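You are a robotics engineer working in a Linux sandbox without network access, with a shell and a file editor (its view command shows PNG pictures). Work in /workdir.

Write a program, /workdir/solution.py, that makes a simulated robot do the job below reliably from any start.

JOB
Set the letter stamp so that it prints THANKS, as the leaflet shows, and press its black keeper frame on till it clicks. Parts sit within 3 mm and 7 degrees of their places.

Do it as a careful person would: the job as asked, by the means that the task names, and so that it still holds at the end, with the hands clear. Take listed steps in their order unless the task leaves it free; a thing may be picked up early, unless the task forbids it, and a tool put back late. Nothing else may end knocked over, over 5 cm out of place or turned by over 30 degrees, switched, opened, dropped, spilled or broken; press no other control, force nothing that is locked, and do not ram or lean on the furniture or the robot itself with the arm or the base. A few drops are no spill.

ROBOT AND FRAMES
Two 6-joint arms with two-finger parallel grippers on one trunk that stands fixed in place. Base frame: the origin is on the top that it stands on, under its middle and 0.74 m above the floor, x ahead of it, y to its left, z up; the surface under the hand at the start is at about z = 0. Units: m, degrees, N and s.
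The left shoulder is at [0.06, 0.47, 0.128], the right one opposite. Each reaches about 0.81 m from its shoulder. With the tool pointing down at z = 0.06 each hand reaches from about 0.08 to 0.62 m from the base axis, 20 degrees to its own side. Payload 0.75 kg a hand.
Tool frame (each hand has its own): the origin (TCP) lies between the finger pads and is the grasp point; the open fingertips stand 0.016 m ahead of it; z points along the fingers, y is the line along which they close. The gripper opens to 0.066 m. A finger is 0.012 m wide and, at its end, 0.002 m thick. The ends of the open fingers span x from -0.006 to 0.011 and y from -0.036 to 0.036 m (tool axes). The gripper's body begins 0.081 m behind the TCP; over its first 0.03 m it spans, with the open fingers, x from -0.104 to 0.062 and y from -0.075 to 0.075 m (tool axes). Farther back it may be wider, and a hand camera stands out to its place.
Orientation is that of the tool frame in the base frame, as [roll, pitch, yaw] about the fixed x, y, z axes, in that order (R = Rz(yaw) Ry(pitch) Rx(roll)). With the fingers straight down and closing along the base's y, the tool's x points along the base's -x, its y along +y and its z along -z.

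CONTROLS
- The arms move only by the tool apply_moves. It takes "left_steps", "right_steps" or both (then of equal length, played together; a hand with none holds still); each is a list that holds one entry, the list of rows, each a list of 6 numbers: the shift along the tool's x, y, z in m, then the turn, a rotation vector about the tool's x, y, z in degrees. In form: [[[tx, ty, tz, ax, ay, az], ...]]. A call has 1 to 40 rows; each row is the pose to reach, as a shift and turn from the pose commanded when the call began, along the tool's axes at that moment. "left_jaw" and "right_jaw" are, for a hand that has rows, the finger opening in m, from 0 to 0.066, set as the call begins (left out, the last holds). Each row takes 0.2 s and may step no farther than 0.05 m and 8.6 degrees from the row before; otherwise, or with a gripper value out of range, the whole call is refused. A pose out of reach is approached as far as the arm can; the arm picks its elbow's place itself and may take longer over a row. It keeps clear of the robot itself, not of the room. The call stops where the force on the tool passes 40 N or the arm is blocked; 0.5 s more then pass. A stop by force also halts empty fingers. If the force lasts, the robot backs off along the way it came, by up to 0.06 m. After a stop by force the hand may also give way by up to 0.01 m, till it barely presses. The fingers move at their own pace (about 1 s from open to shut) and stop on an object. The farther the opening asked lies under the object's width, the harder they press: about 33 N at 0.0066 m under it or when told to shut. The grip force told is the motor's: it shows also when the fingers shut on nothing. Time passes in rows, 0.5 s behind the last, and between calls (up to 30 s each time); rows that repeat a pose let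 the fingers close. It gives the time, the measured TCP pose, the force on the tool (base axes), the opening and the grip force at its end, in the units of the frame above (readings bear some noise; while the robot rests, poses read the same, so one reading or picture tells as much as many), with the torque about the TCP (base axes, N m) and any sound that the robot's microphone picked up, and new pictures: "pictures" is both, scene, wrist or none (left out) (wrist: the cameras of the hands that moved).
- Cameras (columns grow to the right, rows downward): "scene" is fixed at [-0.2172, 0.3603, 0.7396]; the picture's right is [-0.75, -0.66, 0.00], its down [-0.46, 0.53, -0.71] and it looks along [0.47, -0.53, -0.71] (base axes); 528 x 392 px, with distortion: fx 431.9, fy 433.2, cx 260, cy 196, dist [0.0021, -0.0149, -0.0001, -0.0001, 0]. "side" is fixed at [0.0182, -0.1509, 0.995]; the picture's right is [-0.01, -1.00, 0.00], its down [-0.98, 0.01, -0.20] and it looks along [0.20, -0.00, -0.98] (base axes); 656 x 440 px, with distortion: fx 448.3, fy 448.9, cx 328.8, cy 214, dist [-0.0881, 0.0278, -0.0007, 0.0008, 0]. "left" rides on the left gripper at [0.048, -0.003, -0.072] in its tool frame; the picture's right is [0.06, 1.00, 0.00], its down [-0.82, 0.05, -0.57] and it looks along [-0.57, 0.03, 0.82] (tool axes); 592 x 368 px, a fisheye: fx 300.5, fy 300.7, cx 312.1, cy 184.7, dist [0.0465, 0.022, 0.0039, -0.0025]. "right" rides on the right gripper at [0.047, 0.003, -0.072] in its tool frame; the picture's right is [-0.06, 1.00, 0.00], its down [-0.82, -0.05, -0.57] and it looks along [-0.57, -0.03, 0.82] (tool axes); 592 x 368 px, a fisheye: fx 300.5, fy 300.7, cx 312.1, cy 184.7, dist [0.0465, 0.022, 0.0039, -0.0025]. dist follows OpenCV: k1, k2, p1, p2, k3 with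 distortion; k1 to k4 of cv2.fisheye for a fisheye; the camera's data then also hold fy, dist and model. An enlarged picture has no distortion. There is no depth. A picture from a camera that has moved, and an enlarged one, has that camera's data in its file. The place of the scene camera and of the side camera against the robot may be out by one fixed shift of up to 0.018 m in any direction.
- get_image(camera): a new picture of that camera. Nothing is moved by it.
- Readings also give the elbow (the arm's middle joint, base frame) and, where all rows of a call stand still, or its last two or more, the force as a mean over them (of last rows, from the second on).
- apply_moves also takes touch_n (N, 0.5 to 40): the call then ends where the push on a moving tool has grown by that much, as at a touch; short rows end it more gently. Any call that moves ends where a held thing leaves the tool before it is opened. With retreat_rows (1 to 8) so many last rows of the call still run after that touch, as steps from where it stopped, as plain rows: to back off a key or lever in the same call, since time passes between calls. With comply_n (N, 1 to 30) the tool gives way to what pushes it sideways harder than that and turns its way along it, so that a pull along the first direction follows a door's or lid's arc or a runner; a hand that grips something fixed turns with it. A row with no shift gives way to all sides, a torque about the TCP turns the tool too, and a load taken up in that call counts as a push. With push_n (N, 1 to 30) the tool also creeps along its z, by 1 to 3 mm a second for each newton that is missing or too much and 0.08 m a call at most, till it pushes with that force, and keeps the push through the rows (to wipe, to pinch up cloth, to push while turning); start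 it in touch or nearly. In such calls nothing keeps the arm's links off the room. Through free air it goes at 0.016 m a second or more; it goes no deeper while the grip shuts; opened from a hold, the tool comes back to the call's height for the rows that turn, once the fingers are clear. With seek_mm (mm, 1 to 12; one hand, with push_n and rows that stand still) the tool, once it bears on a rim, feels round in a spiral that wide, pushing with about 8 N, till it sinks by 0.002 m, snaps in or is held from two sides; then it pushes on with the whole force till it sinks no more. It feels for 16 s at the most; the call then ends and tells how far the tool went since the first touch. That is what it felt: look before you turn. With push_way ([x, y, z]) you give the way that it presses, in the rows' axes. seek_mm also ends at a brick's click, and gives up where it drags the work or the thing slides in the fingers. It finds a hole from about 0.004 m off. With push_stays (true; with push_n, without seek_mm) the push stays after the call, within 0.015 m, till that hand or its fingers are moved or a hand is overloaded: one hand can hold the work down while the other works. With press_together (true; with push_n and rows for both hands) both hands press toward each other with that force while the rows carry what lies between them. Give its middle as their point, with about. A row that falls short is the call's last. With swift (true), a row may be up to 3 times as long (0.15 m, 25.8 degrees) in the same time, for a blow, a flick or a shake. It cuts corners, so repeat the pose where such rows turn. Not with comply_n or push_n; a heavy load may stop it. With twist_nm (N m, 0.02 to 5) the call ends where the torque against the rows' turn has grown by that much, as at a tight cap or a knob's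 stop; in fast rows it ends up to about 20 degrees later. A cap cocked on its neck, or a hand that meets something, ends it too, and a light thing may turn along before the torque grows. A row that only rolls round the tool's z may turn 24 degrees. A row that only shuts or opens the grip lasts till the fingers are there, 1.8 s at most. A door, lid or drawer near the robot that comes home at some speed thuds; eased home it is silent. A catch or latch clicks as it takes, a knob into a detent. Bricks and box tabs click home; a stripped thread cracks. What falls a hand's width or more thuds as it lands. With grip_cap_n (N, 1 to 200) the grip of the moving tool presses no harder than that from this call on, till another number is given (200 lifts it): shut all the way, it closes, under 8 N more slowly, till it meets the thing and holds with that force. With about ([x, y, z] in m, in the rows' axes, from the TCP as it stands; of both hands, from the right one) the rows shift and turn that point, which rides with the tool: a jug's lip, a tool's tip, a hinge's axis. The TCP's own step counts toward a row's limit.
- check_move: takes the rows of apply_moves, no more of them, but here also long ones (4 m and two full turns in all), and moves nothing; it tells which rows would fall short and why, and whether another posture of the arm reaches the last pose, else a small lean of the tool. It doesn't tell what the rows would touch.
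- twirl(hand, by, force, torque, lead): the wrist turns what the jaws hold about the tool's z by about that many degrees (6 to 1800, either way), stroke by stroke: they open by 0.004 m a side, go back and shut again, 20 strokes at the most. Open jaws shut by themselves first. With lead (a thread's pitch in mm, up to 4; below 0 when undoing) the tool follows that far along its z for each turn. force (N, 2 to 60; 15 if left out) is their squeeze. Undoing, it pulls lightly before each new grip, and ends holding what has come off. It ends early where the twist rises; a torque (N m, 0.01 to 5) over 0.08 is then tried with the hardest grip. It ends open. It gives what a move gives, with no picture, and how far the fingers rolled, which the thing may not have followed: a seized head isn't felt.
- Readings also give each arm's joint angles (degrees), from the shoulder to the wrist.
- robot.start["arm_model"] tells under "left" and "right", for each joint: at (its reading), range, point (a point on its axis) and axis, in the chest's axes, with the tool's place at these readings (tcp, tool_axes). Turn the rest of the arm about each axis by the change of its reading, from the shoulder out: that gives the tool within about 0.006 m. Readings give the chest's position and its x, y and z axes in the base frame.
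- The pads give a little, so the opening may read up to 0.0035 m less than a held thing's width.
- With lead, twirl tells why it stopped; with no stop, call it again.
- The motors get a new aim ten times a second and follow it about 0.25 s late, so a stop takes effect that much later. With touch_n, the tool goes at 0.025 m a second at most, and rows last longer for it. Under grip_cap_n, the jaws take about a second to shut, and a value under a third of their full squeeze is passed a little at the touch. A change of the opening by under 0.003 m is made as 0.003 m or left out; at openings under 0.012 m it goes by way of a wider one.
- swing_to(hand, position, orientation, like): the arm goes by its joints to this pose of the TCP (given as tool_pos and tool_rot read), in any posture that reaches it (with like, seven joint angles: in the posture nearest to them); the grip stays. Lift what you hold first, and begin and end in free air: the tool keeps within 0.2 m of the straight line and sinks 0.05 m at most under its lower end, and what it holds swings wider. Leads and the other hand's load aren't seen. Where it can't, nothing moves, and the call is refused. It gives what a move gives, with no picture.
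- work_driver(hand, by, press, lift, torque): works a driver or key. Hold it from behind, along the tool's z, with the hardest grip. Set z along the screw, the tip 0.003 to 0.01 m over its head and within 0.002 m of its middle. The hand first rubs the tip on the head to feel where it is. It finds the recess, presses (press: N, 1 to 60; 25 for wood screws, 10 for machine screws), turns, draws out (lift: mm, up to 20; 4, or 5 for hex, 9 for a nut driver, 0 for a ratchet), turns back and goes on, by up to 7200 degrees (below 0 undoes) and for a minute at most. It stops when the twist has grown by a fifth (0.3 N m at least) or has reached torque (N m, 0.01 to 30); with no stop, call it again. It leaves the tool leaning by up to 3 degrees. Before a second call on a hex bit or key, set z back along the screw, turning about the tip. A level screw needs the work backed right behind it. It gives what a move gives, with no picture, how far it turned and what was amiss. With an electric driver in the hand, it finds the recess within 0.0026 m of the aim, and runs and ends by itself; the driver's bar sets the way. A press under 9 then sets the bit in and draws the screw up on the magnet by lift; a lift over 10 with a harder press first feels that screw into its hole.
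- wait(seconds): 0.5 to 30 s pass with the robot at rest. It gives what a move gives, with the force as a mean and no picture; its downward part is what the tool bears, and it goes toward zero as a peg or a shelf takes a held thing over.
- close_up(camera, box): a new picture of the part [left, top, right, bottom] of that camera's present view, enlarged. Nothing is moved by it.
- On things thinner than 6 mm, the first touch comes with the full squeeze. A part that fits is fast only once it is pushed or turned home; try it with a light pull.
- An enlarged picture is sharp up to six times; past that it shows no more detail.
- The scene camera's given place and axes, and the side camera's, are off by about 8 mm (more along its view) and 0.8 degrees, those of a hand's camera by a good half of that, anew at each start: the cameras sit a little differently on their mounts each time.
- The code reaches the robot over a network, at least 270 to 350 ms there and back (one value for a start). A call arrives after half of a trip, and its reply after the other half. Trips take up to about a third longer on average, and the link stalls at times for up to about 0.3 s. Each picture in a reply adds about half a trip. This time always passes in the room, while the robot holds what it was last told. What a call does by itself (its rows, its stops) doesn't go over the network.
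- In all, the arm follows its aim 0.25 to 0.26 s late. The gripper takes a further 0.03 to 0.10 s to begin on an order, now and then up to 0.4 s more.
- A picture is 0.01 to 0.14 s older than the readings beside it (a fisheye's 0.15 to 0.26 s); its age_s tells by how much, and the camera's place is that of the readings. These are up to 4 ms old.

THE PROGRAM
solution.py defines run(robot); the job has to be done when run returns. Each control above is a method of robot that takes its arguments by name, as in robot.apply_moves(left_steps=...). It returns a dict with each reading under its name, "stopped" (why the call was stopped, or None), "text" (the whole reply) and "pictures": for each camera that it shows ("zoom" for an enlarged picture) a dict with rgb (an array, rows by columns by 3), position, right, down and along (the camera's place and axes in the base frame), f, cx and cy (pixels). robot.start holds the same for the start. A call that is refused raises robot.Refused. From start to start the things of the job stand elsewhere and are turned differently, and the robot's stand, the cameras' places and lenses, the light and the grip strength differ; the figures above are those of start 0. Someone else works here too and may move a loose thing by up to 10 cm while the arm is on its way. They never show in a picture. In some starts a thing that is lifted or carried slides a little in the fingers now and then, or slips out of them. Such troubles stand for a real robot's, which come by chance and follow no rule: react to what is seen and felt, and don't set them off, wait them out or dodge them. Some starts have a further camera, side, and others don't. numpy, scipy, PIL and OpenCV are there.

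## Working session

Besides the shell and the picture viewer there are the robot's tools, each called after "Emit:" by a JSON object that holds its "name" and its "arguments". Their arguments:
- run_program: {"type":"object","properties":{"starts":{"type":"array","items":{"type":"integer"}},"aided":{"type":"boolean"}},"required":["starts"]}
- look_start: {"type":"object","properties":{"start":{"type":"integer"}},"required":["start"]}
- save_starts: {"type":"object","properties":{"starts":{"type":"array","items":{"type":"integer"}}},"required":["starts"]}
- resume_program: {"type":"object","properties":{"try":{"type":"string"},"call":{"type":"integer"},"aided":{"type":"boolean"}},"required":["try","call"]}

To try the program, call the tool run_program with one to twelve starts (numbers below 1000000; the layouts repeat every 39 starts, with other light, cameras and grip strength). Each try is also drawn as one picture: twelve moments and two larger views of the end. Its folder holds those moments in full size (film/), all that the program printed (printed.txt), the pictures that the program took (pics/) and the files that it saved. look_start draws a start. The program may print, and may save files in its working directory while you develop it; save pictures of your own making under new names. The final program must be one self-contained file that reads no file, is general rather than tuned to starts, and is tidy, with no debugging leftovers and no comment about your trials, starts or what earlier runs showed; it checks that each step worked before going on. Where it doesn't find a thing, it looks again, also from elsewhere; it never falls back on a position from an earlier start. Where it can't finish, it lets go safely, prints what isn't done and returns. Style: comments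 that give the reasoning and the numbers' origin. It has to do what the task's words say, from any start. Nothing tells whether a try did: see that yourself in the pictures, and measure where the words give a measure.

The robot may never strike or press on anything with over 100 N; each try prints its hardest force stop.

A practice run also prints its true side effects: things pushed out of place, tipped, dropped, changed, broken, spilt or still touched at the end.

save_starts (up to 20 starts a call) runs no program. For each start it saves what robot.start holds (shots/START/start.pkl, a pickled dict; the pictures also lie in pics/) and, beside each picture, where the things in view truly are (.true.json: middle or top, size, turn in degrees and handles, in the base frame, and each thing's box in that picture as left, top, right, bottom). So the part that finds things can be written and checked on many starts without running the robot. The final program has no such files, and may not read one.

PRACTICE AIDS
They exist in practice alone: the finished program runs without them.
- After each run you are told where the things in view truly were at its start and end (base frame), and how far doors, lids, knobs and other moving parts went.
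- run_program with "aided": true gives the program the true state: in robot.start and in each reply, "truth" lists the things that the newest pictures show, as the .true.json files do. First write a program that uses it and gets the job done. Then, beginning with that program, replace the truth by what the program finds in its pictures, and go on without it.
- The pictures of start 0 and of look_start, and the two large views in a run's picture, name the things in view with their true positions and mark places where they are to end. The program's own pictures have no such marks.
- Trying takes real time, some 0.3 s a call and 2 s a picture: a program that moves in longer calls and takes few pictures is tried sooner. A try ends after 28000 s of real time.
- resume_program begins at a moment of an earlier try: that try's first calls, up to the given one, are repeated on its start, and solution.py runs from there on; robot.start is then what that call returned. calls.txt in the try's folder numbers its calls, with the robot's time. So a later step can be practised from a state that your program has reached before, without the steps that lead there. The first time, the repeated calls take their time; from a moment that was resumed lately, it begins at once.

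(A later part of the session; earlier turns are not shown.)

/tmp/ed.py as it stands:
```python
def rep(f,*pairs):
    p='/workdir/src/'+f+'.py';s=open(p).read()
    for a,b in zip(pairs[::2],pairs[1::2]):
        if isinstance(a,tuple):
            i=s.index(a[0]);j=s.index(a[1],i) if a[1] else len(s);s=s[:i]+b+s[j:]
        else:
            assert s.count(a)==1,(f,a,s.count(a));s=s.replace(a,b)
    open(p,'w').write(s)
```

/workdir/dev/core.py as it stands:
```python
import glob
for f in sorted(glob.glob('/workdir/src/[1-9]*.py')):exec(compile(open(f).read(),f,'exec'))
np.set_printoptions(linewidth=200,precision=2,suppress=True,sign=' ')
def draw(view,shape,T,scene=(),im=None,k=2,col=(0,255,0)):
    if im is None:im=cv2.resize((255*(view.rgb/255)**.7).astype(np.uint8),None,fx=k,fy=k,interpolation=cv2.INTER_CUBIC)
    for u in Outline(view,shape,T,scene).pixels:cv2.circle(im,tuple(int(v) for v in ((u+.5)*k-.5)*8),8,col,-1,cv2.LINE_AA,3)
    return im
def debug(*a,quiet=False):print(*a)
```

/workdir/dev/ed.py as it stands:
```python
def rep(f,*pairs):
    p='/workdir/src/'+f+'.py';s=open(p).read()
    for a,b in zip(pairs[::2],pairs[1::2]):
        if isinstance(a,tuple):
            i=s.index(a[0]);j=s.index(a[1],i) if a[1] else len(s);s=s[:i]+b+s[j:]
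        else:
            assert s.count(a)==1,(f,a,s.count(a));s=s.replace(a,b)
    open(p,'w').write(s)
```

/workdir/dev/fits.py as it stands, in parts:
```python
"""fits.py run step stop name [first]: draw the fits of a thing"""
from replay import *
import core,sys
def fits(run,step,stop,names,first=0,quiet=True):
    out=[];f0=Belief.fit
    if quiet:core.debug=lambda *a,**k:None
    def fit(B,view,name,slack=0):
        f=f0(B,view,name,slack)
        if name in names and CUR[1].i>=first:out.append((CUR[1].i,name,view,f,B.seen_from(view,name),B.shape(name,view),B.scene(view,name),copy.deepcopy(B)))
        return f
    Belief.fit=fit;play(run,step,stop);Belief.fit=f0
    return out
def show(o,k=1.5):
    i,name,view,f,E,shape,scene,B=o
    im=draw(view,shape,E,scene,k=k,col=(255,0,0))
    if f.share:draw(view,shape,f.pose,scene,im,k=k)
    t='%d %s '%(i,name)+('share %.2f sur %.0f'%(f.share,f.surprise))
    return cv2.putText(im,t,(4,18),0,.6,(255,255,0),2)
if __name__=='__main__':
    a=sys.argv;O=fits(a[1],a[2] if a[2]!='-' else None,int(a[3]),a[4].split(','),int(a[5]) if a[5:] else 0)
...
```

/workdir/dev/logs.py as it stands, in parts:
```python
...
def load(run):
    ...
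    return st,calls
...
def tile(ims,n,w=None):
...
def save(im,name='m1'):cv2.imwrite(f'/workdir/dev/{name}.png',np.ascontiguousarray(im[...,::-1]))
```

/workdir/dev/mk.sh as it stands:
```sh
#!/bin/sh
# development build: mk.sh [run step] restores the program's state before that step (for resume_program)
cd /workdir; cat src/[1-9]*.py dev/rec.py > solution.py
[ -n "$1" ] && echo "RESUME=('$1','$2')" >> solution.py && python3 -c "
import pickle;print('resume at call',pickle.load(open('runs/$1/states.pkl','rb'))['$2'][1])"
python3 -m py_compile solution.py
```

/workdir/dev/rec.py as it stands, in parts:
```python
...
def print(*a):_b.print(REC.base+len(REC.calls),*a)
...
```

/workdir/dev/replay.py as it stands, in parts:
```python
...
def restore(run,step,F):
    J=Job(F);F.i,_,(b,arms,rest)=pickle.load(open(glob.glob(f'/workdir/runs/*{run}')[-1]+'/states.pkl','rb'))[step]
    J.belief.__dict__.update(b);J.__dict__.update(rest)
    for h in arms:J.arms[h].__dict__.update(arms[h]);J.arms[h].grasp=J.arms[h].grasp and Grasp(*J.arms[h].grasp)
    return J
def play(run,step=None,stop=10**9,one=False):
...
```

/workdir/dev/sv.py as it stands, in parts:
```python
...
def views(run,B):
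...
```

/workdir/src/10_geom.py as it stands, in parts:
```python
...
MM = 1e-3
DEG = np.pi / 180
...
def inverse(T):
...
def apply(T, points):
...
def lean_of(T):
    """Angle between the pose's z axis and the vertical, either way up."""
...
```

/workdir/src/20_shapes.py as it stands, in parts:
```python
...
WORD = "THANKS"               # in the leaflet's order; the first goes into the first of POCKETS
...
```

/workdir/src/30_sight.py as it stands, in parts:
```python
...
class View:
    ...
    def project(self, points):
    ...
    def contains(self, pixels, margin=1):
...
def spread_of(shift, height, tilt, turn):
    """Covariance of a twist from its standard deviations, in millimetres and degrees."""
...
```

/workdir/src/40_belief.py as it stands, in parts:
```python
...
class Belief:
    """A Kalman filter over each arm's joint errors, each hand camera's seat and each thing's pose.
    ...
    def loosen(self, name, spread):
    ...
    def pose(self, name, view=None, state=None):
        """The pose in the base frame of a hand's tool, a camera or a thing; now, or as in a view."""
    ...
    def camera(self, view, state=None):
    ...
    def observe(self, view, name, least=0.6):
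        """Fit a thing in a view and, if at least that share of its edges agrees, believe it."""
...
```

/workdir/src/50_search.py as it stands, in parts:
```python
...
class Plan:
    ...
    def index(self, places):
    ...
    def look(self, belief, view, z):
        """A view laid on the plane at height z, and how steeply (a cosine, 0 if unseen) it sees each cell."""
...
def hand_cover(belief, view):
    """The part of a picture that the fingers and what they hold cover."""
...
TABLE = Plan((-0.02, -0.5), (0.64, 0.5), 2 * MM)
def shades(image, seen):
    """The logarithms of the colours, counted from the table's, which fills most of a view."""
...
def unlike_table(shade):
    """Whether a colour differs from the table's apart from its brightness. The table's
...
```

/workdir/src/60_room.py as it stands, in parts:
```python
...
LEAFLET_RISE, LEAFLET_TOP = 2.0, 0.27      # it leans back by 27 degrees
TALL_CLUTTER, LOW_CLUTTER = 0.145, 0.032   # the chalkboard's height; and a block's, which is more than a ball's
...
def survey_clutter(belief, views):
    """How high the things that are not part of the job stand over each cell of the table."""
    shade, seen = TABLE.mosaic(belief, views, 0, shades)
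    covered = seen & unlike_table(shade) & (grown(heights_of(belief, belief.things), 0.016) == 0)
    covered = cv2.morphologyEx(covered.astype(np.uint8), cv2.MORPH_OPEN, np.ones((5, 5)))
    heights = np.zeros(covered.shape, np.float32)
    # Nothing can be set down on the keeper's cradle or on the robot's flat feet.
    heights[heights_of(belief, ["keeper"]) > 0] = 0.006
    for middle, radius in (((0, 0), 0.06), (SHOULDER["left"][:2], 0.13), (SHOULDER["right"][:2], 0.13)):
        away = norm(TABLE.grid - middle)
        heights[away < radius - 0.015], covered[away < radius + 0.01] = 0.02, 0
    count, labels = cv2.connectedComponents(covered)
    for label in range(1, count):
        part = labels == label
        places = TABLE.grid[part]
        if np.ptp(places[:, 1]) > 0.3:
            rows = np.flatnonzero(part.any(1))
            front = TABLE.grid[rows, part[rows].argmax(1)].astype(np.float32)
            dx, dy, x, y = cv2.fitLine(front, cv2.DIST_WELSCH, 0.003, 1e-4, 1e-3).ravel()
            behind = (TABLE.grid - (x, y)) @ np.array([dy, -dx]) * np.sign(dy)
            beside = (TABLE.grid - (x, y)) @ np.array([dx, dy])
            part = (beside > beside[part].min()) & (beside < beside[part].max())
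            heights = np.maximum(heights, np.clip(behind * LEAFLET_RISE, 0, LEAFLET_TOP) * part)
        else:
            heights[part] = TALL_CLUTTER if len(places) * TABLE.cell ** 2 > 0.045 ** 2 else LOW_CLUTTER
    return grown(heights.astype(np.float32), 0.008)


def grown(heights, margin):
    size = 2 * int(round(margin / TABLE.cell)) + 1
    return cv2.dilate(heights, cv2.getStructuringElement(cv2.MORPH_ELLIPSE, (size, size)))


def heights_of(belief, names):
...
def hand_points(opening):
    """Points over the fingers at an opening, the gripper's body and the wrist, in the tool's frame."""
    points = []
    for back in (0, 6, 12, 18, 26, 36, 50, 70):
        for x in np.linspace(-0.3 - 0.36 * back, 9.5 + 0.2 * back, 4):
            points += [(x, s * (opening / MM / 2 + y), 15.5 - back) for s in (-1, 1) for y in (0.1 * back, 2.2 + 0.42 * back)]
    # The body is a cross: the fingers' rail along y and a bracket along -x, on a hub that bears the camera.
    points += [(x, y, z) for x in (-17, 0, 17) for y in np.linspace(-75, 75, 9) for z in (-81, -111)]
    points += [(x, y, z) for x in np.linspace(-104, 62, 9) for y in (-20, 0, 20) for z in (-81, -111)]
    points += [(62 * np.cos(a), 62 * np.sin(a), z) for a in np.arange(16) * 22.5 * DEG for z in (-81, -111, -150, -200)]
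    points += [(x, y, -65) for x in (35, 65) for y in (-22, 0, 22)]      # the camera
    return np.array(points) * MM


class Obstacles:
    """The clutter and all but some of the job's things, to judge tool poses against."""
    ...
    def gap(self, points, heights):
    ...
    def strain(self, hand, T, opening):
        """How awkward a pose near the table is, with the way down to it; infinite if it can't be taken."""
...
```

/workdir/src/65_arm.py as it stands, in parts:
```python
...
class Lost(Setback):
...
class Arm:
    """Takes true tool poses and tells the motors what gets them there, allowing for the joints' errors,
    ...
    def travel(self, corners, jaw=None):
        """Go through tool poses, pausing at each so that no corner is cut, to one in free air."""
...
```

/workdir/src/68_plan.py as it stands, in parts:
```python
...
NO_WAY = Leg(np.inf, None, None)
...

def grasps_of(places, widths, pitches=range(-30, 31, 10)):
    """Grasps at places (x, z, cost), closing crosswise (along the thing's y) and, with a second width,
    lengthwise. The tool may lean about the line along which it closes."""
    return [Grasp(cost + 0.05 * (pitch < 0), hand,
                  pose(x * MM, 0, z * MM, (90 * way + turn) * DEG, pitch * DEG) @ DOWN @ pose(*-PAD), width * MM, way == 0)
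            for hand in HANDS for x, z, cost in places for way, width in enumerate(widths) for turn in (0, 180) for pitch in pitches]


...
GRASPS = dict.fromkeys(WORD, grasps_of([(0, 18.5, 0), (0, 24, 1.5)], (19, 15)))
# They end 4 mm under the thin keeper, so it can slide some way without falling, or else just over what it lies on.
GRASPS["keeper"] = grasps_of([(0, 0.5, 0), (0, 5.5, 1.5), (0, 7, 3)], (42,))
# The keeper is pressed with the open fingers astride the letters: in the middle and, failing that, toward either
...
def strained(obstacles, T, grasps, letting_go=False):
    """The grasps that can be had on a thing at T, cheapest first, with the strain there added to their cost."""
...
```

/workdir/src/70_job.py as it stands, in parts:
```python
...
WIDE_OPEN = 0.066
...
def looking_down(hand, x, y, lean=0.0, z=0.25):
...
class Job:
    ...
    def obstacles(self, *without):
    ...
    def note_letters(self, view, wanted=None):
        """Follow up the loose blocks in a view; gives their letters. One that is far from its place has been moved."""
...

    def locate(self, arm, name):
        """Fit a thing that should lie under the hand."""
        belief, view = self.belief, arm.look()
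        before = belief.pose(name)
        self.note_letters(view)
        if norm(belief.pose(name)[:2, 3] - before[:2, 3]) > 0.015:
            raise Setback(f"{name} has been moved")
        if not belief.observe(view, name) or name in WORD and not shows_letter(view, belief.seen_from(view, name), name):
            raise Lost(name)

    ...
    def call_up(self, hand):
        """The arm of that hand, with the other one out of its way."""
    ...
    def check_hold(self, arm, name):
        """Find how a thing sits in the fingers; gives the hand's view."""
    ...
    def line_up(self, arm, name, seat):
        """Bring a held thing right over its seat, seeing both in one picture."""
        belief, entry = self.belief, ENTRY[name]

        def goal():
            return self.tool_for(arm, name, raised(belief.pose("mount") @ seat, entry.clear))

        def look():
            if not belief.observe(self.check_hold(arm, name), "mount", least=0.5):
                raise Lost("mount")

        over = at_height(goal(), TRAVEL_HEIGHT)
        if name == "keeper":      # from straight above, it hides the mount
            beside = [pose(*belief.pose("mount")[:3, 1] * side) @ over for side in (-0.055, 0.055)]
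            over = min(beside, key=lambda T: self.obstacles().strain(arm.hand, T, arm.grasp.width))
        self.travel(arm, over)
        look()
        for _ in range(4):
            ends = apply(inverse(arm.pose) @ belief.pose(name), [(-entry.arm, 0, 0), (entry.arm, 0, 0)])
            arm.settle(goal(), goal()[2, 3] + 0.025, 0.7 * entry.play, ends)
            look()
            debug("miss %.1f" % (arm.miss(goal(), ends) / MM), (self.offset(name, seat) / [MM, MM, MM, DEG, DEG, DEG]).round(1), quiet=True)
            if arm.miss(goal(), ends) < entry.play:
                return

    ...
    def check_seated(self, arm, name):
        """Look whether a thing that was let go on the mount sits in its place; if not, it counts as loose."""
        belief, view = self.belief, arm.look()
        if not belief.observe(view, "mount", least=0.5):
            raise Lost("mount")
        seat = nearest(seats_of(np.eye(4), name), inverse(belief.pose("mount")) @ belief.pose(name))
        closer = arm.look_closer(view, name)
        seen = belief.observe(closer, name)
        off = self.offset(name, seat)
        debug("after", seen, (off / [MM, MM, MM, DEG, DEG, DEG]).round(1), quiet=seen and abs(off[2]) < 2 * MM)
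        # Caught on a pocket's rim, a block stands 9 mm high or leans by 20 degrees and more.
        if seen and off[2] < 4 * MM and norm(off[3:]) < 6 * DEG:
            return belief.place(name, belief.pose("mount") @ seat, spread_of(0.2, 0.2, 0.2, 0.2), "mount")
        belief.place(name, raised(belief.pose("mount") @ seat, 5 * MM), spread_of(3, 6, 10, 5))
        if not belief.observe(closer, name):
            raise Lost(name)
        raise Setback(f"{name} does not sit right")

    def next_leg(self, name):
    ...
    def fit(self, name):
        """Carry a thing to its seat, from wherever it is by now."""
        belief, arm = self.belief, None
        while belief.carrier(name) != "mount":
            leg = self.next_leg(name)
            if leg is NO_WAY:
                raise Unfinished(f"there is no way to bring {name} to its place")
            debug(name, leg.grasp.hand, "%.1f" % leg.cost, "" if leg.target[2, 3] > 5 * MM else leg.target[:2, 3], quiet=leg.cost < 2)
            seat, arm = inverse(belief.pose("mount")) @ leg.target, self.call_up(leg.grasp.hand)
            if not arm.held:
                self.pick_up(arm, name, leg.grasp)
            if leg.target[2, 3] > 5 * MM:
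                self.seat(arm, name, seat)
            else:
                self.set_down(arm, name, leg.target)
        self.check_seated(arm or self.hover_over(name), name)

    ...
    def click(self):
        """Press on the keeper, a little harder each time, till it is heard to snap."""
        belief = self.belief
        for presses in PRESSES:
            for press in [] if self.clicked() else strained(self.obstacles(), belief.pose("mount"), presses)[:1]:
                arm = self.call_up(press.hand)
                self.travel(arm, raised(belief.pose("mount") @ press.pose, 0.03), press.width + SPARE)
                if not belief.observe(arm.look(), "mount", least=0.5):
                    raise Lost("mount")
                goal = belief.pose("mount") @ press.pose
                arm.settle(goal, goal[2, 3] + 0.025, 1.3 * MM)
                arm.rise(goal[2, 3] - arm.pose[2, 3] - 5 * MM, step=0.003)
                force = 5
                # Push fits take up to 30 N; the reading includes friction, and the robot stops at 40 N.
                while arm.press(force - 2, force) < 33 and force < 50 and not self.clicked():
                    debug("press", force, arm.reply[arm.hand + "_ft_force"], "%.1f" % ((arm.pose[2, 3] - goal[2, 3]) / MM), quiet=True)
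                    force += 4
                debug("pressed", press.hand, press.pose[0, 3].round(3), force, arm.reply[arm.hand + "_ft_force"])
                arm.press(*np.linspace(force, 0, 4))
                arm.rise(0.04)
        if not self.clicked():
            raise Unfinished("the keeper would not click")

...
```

View /workdir/dev/m1.png

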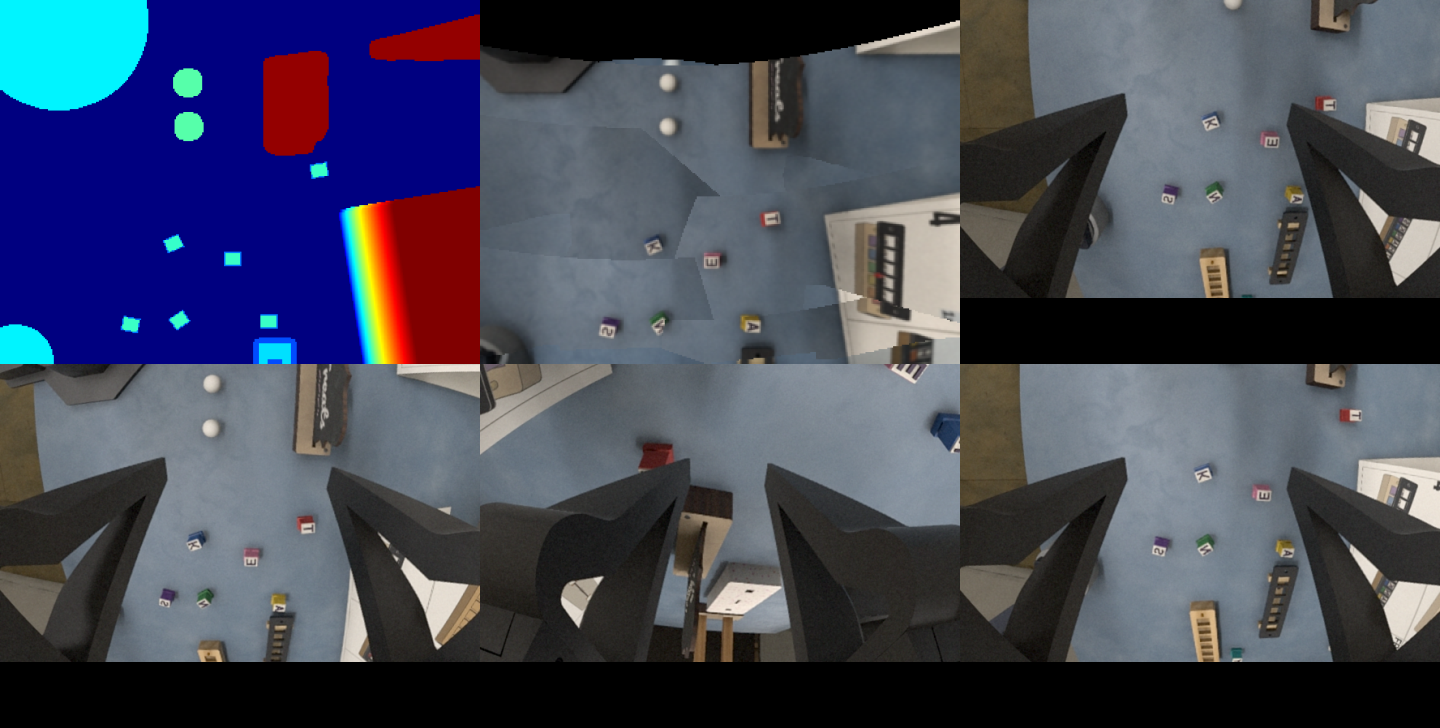

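```bash
cd /workdir/dev && cat > mc.py <<'E'
"""where a block moved by 5-10 cm has no grasp"""
from replay import *
import core,sys
def state(run):
    class R:
        start=None
    b,arms,rest=pickle.load(open(glob.glob(f'/workdir/runs/*{run}')[-1]+'/states.pkl','rb'))['T'][2]
    B=Belief();B.__dict__.update(b);return B,rest['clutter']
def sample(B,C,rng,n):
    for _ in range(n):
        name=WORD[rng.integers(6)];O=Obstacles(B,C,[name]);far=grown(O.heights,.016)
        for _ in range(50):
            a,d=rng.uniform(0,7),rng.uniform(.05,.1);T=pose(d*np.cos(a),d*np.sin(a))@B.pose(name)
            if far[TABLE.index(T[:3,3])]<.004 and T[0,3]>.02 and T[1,3]>-.46:yield name,O,T;break
if __name__=='__main__':
  runs=[r.split('/')[-1] for r in sorted(glob.glob('/workdir/runs/0[12][90]_*')) if '010' not in r]
  rng=np.random.default_rng(0);bad=[];tot=0;ims=[]
  more=grasps_of([(0,18.5,0),(0,24,1.5)],(19,15),(-45,-38,38,45))
  for run in runs:
    B,C=state(run);H=Obstacles(B,C).heights;im=cv2.applyColorMap(np.clip(np.sqrt(H/.15)*255,0,255).astype(np.uint8),cv2.COLORMAP_JET)[...,::-1].copy()
    for name,O,T in sample(B,C,rng,40):
        tot+=1
        if not strained(O,T,GRASPS[name]):
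            ok=bool(strained(O,T,more));bad.append(ok);r,c=TABLE.index(T[:3,3]);cv2.circle(im,(int(c),int(r)),6,(255,255,0) if ok else (255,255,255),-1)
    ims.append(im[::-1])
  print(tot,len(bad),sum(bad));save(tile(ims,7,200))
E
time python3 mc.py
```

```text
800 3 1
real	0m13.233s
user	0m13.318s
sys	0m0.104s
```

View /workdir/dev/m1.png

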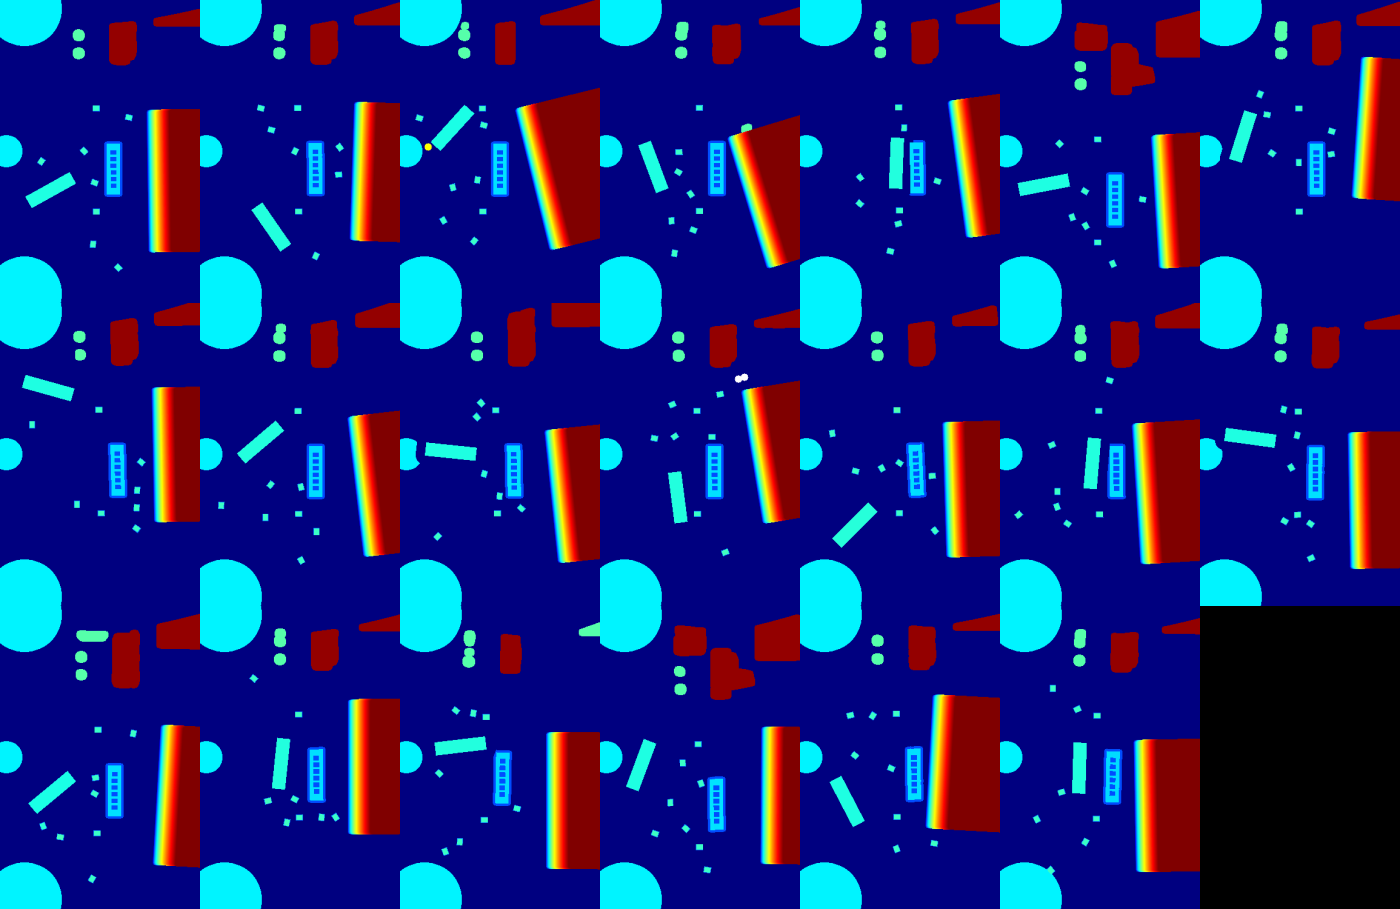

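```bash
cd /workdir/dev && cat > t.py <<'E'
from replay import *
import core
core.debug=lambda *a,**k:None
run='020_start130'
V=[];lk=Arm.look
def l2(A):V.append(lk(A));return V[-1]
Arm.look=l2
J,F=play(run,None,34);B=J.belief
def carved(clutter,belief,views):
    clutter=clutter.copy();bare=[]
    for view in views:
        seen=hand_cover(belief,view)==0
        bare.append(cv2.erode((seen&~unlike_table(shades(view.smooth,seen))).astype(np.float32),np.ones((5,5))))
    ims.extend([(v.rgb*(1-.6*b[...,None]*[1,0,1])).astype(np.uint8) for v,b in zip(views[-3:],bare[-3:])])
    for z in np.arange(LEAFLET_TOP,LOW_CLUTTER,-0.01):
        cells=np.argwhere((clutter>z)&(clutter<z+0.011))
        if not len(cells):continue
        points=np.c_[TABLE.grid[tuple(cells.T)],np.full(len(cells),z)];free=np.zeros(len(cells),bool)
        for view,b in zip(views,bare):
            here=apply(inverse(belief.camera(view)),points);px=view.project(here);ok=view.contains(px)&(here[:,2]>.03)
            free[ok]|=b[tuple(np.rint(px[ok]).astype(int).T[::-1])]>0
        clutter[tuple(cells[free].T)]=z
    return grown(clutter,.004)
ims=[];C0=J.clutter
for C in (C0,carved(C0,B,V)):
    J.clutter=C;O=J.obstacles('T');print([(round(g.cost,1),g.crosswise,round(lean_of(g.pose)/DEG)) for g in strained(O,B.pose('T'),GRASPS['T'])])
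    more=grasps_of([(0,18.5,0),(0,24,1.5)],(19,15),(-45,-38,38,45));print(len(strained(O,B.pose('T'),more)))
    print(sorted([(round(O.gap(apply(B.pose('T')@g.pose,hand_points(.03)),O.near)/MM),round(lean_of(g.pose)/DEG),g.crosswise) for g in GRASPS['T']+more if g.hand=='left'])[::-1][:6])
    H=J.obstacles().heights;ims.append(cv2.applyColorMap(np.clip(H/.2*255,0,255).astype(np.uint8),cv2.COLORMAP_JET)[::-1,:,::-1][:200,100:])
save(tile(ims,3,480))
E
python3 t.py 2>&1 | tail -6
```

```text
[]
0
[(-2, 30, True), (-8, 30, True), (-13, 20, True), (-19, 20, True), (-22, 10, True), (-27, 30, True)]
[(np.float64(0.2), True, 10), (np.float64(0.7), True, 20), (np.float64(1.0), True, 0), (np.float64(1.7), True, 10), (np.float64(2.2), True, 20), (np.float64(2.5), True, 0), (np.float64(2.7), True, 10), (np.float64(3.1), True, 20)]
0
[(20, 0, True), (19, 10, True), (18, 20, True), (14, 0, True), (13, 20, True), (13, 10, True)]
```

View /workdir/dev/m1.png

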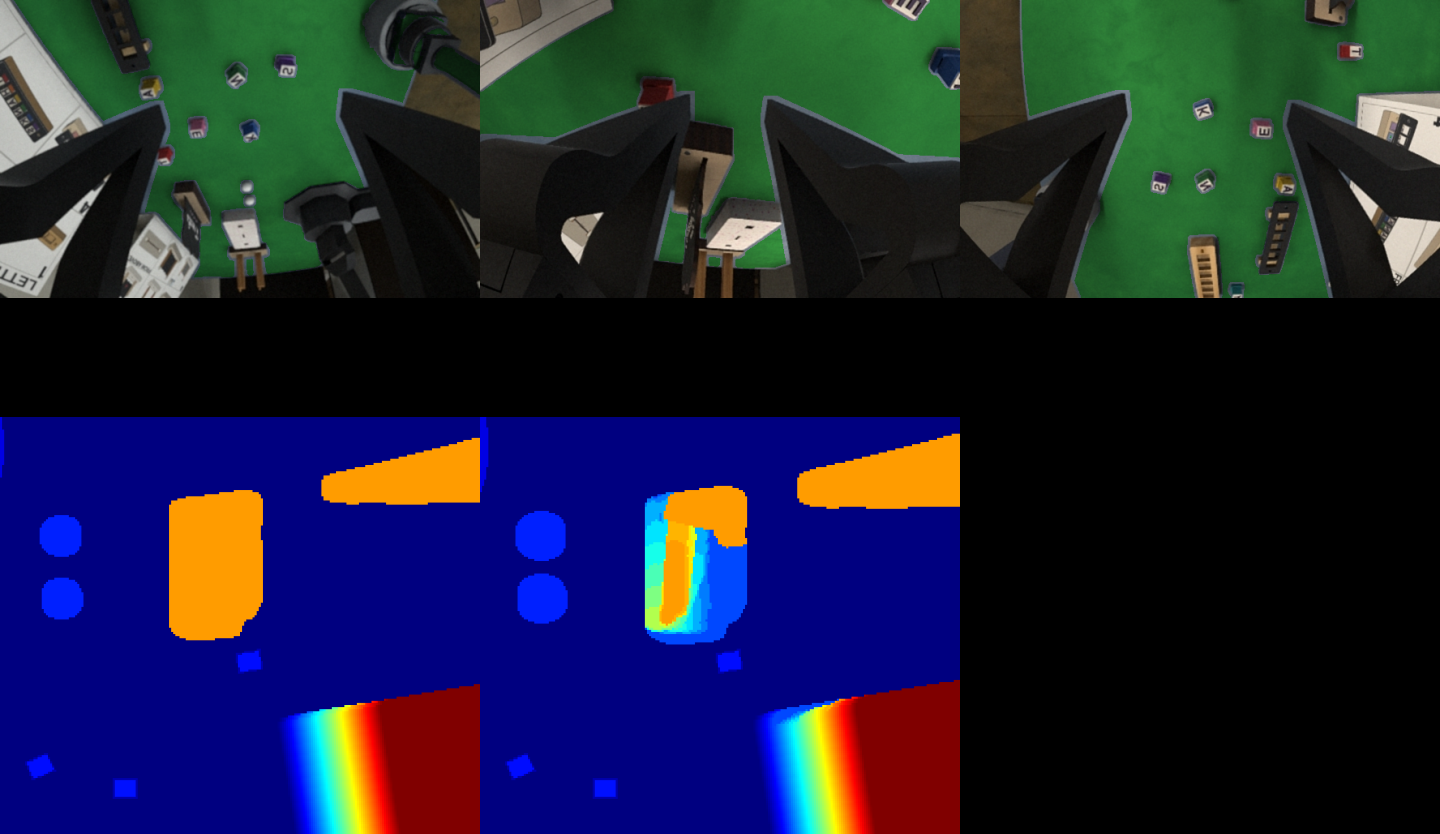

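```bash
cd /workdir/dev && python3 fits.py 020_start138 K 136 mount 128; sed -n '/^12[0-9]/p;/^13[0-9]/p' ../runs/020_start138/log.txt | tr -s ' '; sed -n '/^1[67][0-9]/p' ../runs/020_start127/log.txt | tr -s ' '
```

```text
K: mount is not where it was
133 mount 0.00 inf 0.0
136 mount 0.74 3 [-1.4 -0.8  0.3  0.3 -0.3 -1.2]
127 hold 0.88 1
127 slide [-0.3 0.1 1.2 -0.4 -1.3 -0.1]
133 hold 0.70 0
133 wide 0.71 0
133 slide [ 0.1 0.1 -0.2 0.1 0.2 0.1]
136 bar mount [ 1.791e-01 3.110e-02 -1.000e-04] 0.1
136 K right 0.1 
139 hold 0.87 0
139 slide [ 0.1 0. 0.1 0. -0.2 -0. ]
162 hold 0.97 0
162 slide [ 0.5 0.1 0.4 -0.2 -0.1 -0.1]
168 hold 0.91 0
168 slide [-0. -0. 0. -0.1 0. 0. ]
168 miss 0.5 [-0. 0.3 19.7 -0. -0.3 -0.2]
169 entered [-0.5 -0.2 16.8 -0.1 -0.1 -0.2]
170 nudged [ 1.2 1.4 8.9 0.3 -0.6 -0.1]
173 hold 0.95 1
173 slide [ 0.2 -0. 0. -0.2 0.2 -0. ]
173 seen [ 2. 1.7 8.7 0.1 -0.5 -0.1]
174 down [-0.1 -0. 7.5 -0.4 0.1 -0.2]
178 after True [-0.6 -0.7 5.5 0.7 -0.2 0.1]
178 keeper right 0.0 
```

View /workdir/dev/m1.png

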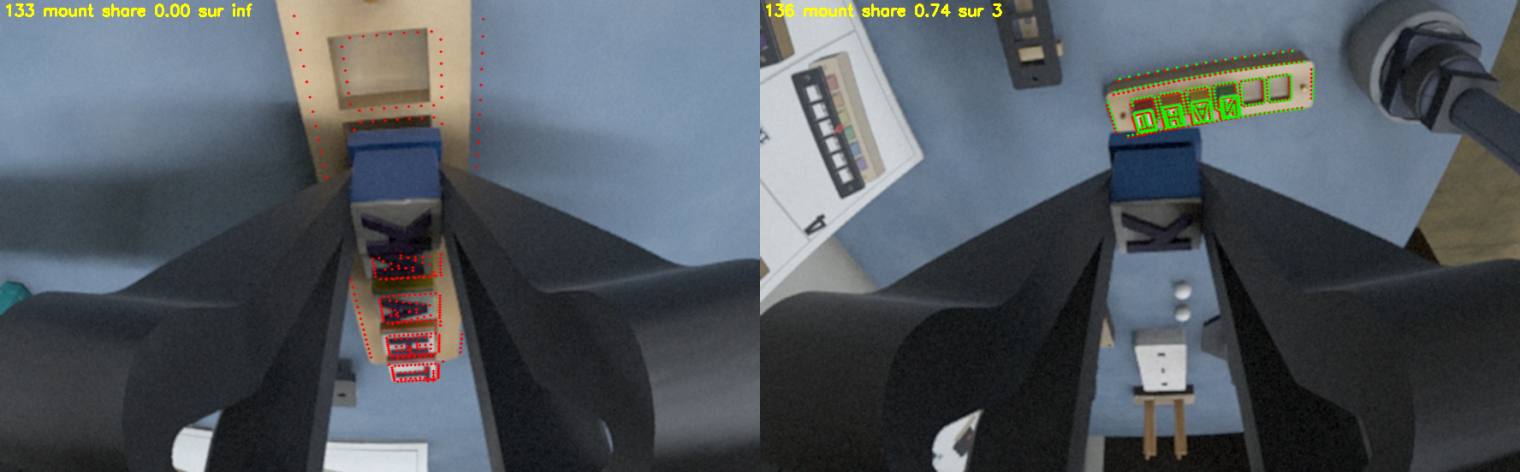

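```bash
cd /workdir/dev && python3 - <<'E'
from ed import rep
rep('60_room','''def grown(heights, margin):''','''def carved(clutter, belief, view):
    """The clutter, cut down from above for as long as a view shows bare table through its top."""
    image, steepness = TABLE.look(belief, view, 0)
    table = np.median(np.log(image[(steepness > 0.5) & (clutter == 0)] + 5), 0)
    bare = (hand_cover(belief, view) == 0) & ~unlike_table(np.log(view.smooth + 5) - table)
    bare, clutter = cv2.erode(bare.astype(np.float32), np.ones((5, 5))), clutter.copy()
    for z in np.arange(LEAFLET_TOP, -0.005, -0.01):
        points = apply(inverse(belief.camera(view)), np.dstack([TABLE.grid, np.full(clutter.shape, z)]))
        pixels = view.project(points)
        free = (view.sample(bare, pixels) > 0.99) & view.contains(pixels) & (points[..., 2] > 0.03)
        clutter[free & (clutter > z) & (clutter < z + 0.011)] = max(z, 0)
    return clutter


def grown(heights, margin):''',
"for y in np.linspace(-75, 75, 9)","for y in np.linspace(-75, 75, 11)","np.linspace(-104, 62, 9)","np.linspace(-104, 62, 12)","np.arange(16) * 22.5 * DEG","np.arange(24) * 15 * DEG",
'heights_of(belief, ["keeper"]) > 0] = 0.006','heights_of(belief, ["keeper"]) > 0] = 0.003')
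rep('68_plan',"def grasps_of(places, widths, pitches=range(-30, 31, 10)):","def grasps_of(places, widths):",
"The tool may lean about the line along which it closes.\"\"\"","The tool may lean about the line along which it closes, by over 30 degrees as a last resort.\"\"\"",
"cost + 0.05 * (pitch < 0), hand","cost + 0.05 * (pitch < 0) + 4 * (abs(pitch) > 30), hand",
"for turn in (0, 180) for pitch in pitches]","for turn in (0, 180)\n            for pitch in range(-40, 41, 10)]",
"They end 4 mm under","They end 7 mm under","[(0, 0.5, 0), (0, 5.5, 1.5), (0, 7, 3)]","[(0, -2.5, 0), (0, 0.5, 0.7), (0, 5.5, 1.5), (0, 7, 3)]")
rep('70_job','''    def locate(self, arm, name):''','''    def look_round(self, name):
        """See from all sides how much room there truly is round a thing, as the survey errs on the safe side."""
        place, clutter = self.belief.pose(name)[:3, 3], self.clutter
        arm = self.call_up("left" if place[1] > 0 else "right")
        for angle in np.arange(6) * 60 * DEG:
            T = looking_down(arm.hand, *place[:2] + 0.07 * np.array([np.cos(angle), np.sin(angle)]))
            if self.obstacles().strain(arm.hand, T, WIDE_OPEN) < np.inf:
                self.travel(arm, T, None if arm.held else WIDE_OPEN)
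                view = arm.look()
                self.note_letters(view)
                clutter = carved(clutter, self.belief, view)
        self.clutter = np.minimum(self.clutter, grown(clutter, 0.008))

    def see_mount(self, view):
        """Fit the mount in a view. It is light, so a touch may have shifted it by some millimetres."""
        if not self.belief.observe(view, "mount", least=0.5):
            self.belief.loosen("mount", spread_of(3, 0, 0, 2))
            if not self.belief.observe(view, "mount"):
                raise Lost("mount")

    def locate(self, arm, name):''',
'''        def look():
            if not belief.observe(self.check_hold(arm, name), "mount", least=0.5):
                raise Lost("mount")

''','',"        self.travel(arm, over)\n        look()\n","        self.travel(arm, over)\n        self.see_mount(self.check_hold(arm, name))\n",
"            look()\n            debug","            self.see_mount(self.check_hold(arm, name))\n            debug",
'''        if not belief.observe(view, "mount", least=0.5):
            raise Lost("mount")
        seat =''','''        self.see_mount(view)
        seat =''',
'''                if not belief.observe(arm.look(), "mount", least=0.5):
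                    raise Lost("mount")
''','''                self.see_mount(arm.look())
''',
'''            leg = self.next_leg(name)
            if leg is NO_WAY:
''','''            leg = self.next_leg(name)
            for end in (name, "mount"):
                if leg is NO_WAY:
                    self.look_round(end)
                    leg = self.next_leg(name)
            if leg is NO_WAY:
''')
E
cd ..; sh dev/mk.sh
```

```text
(no output)
```

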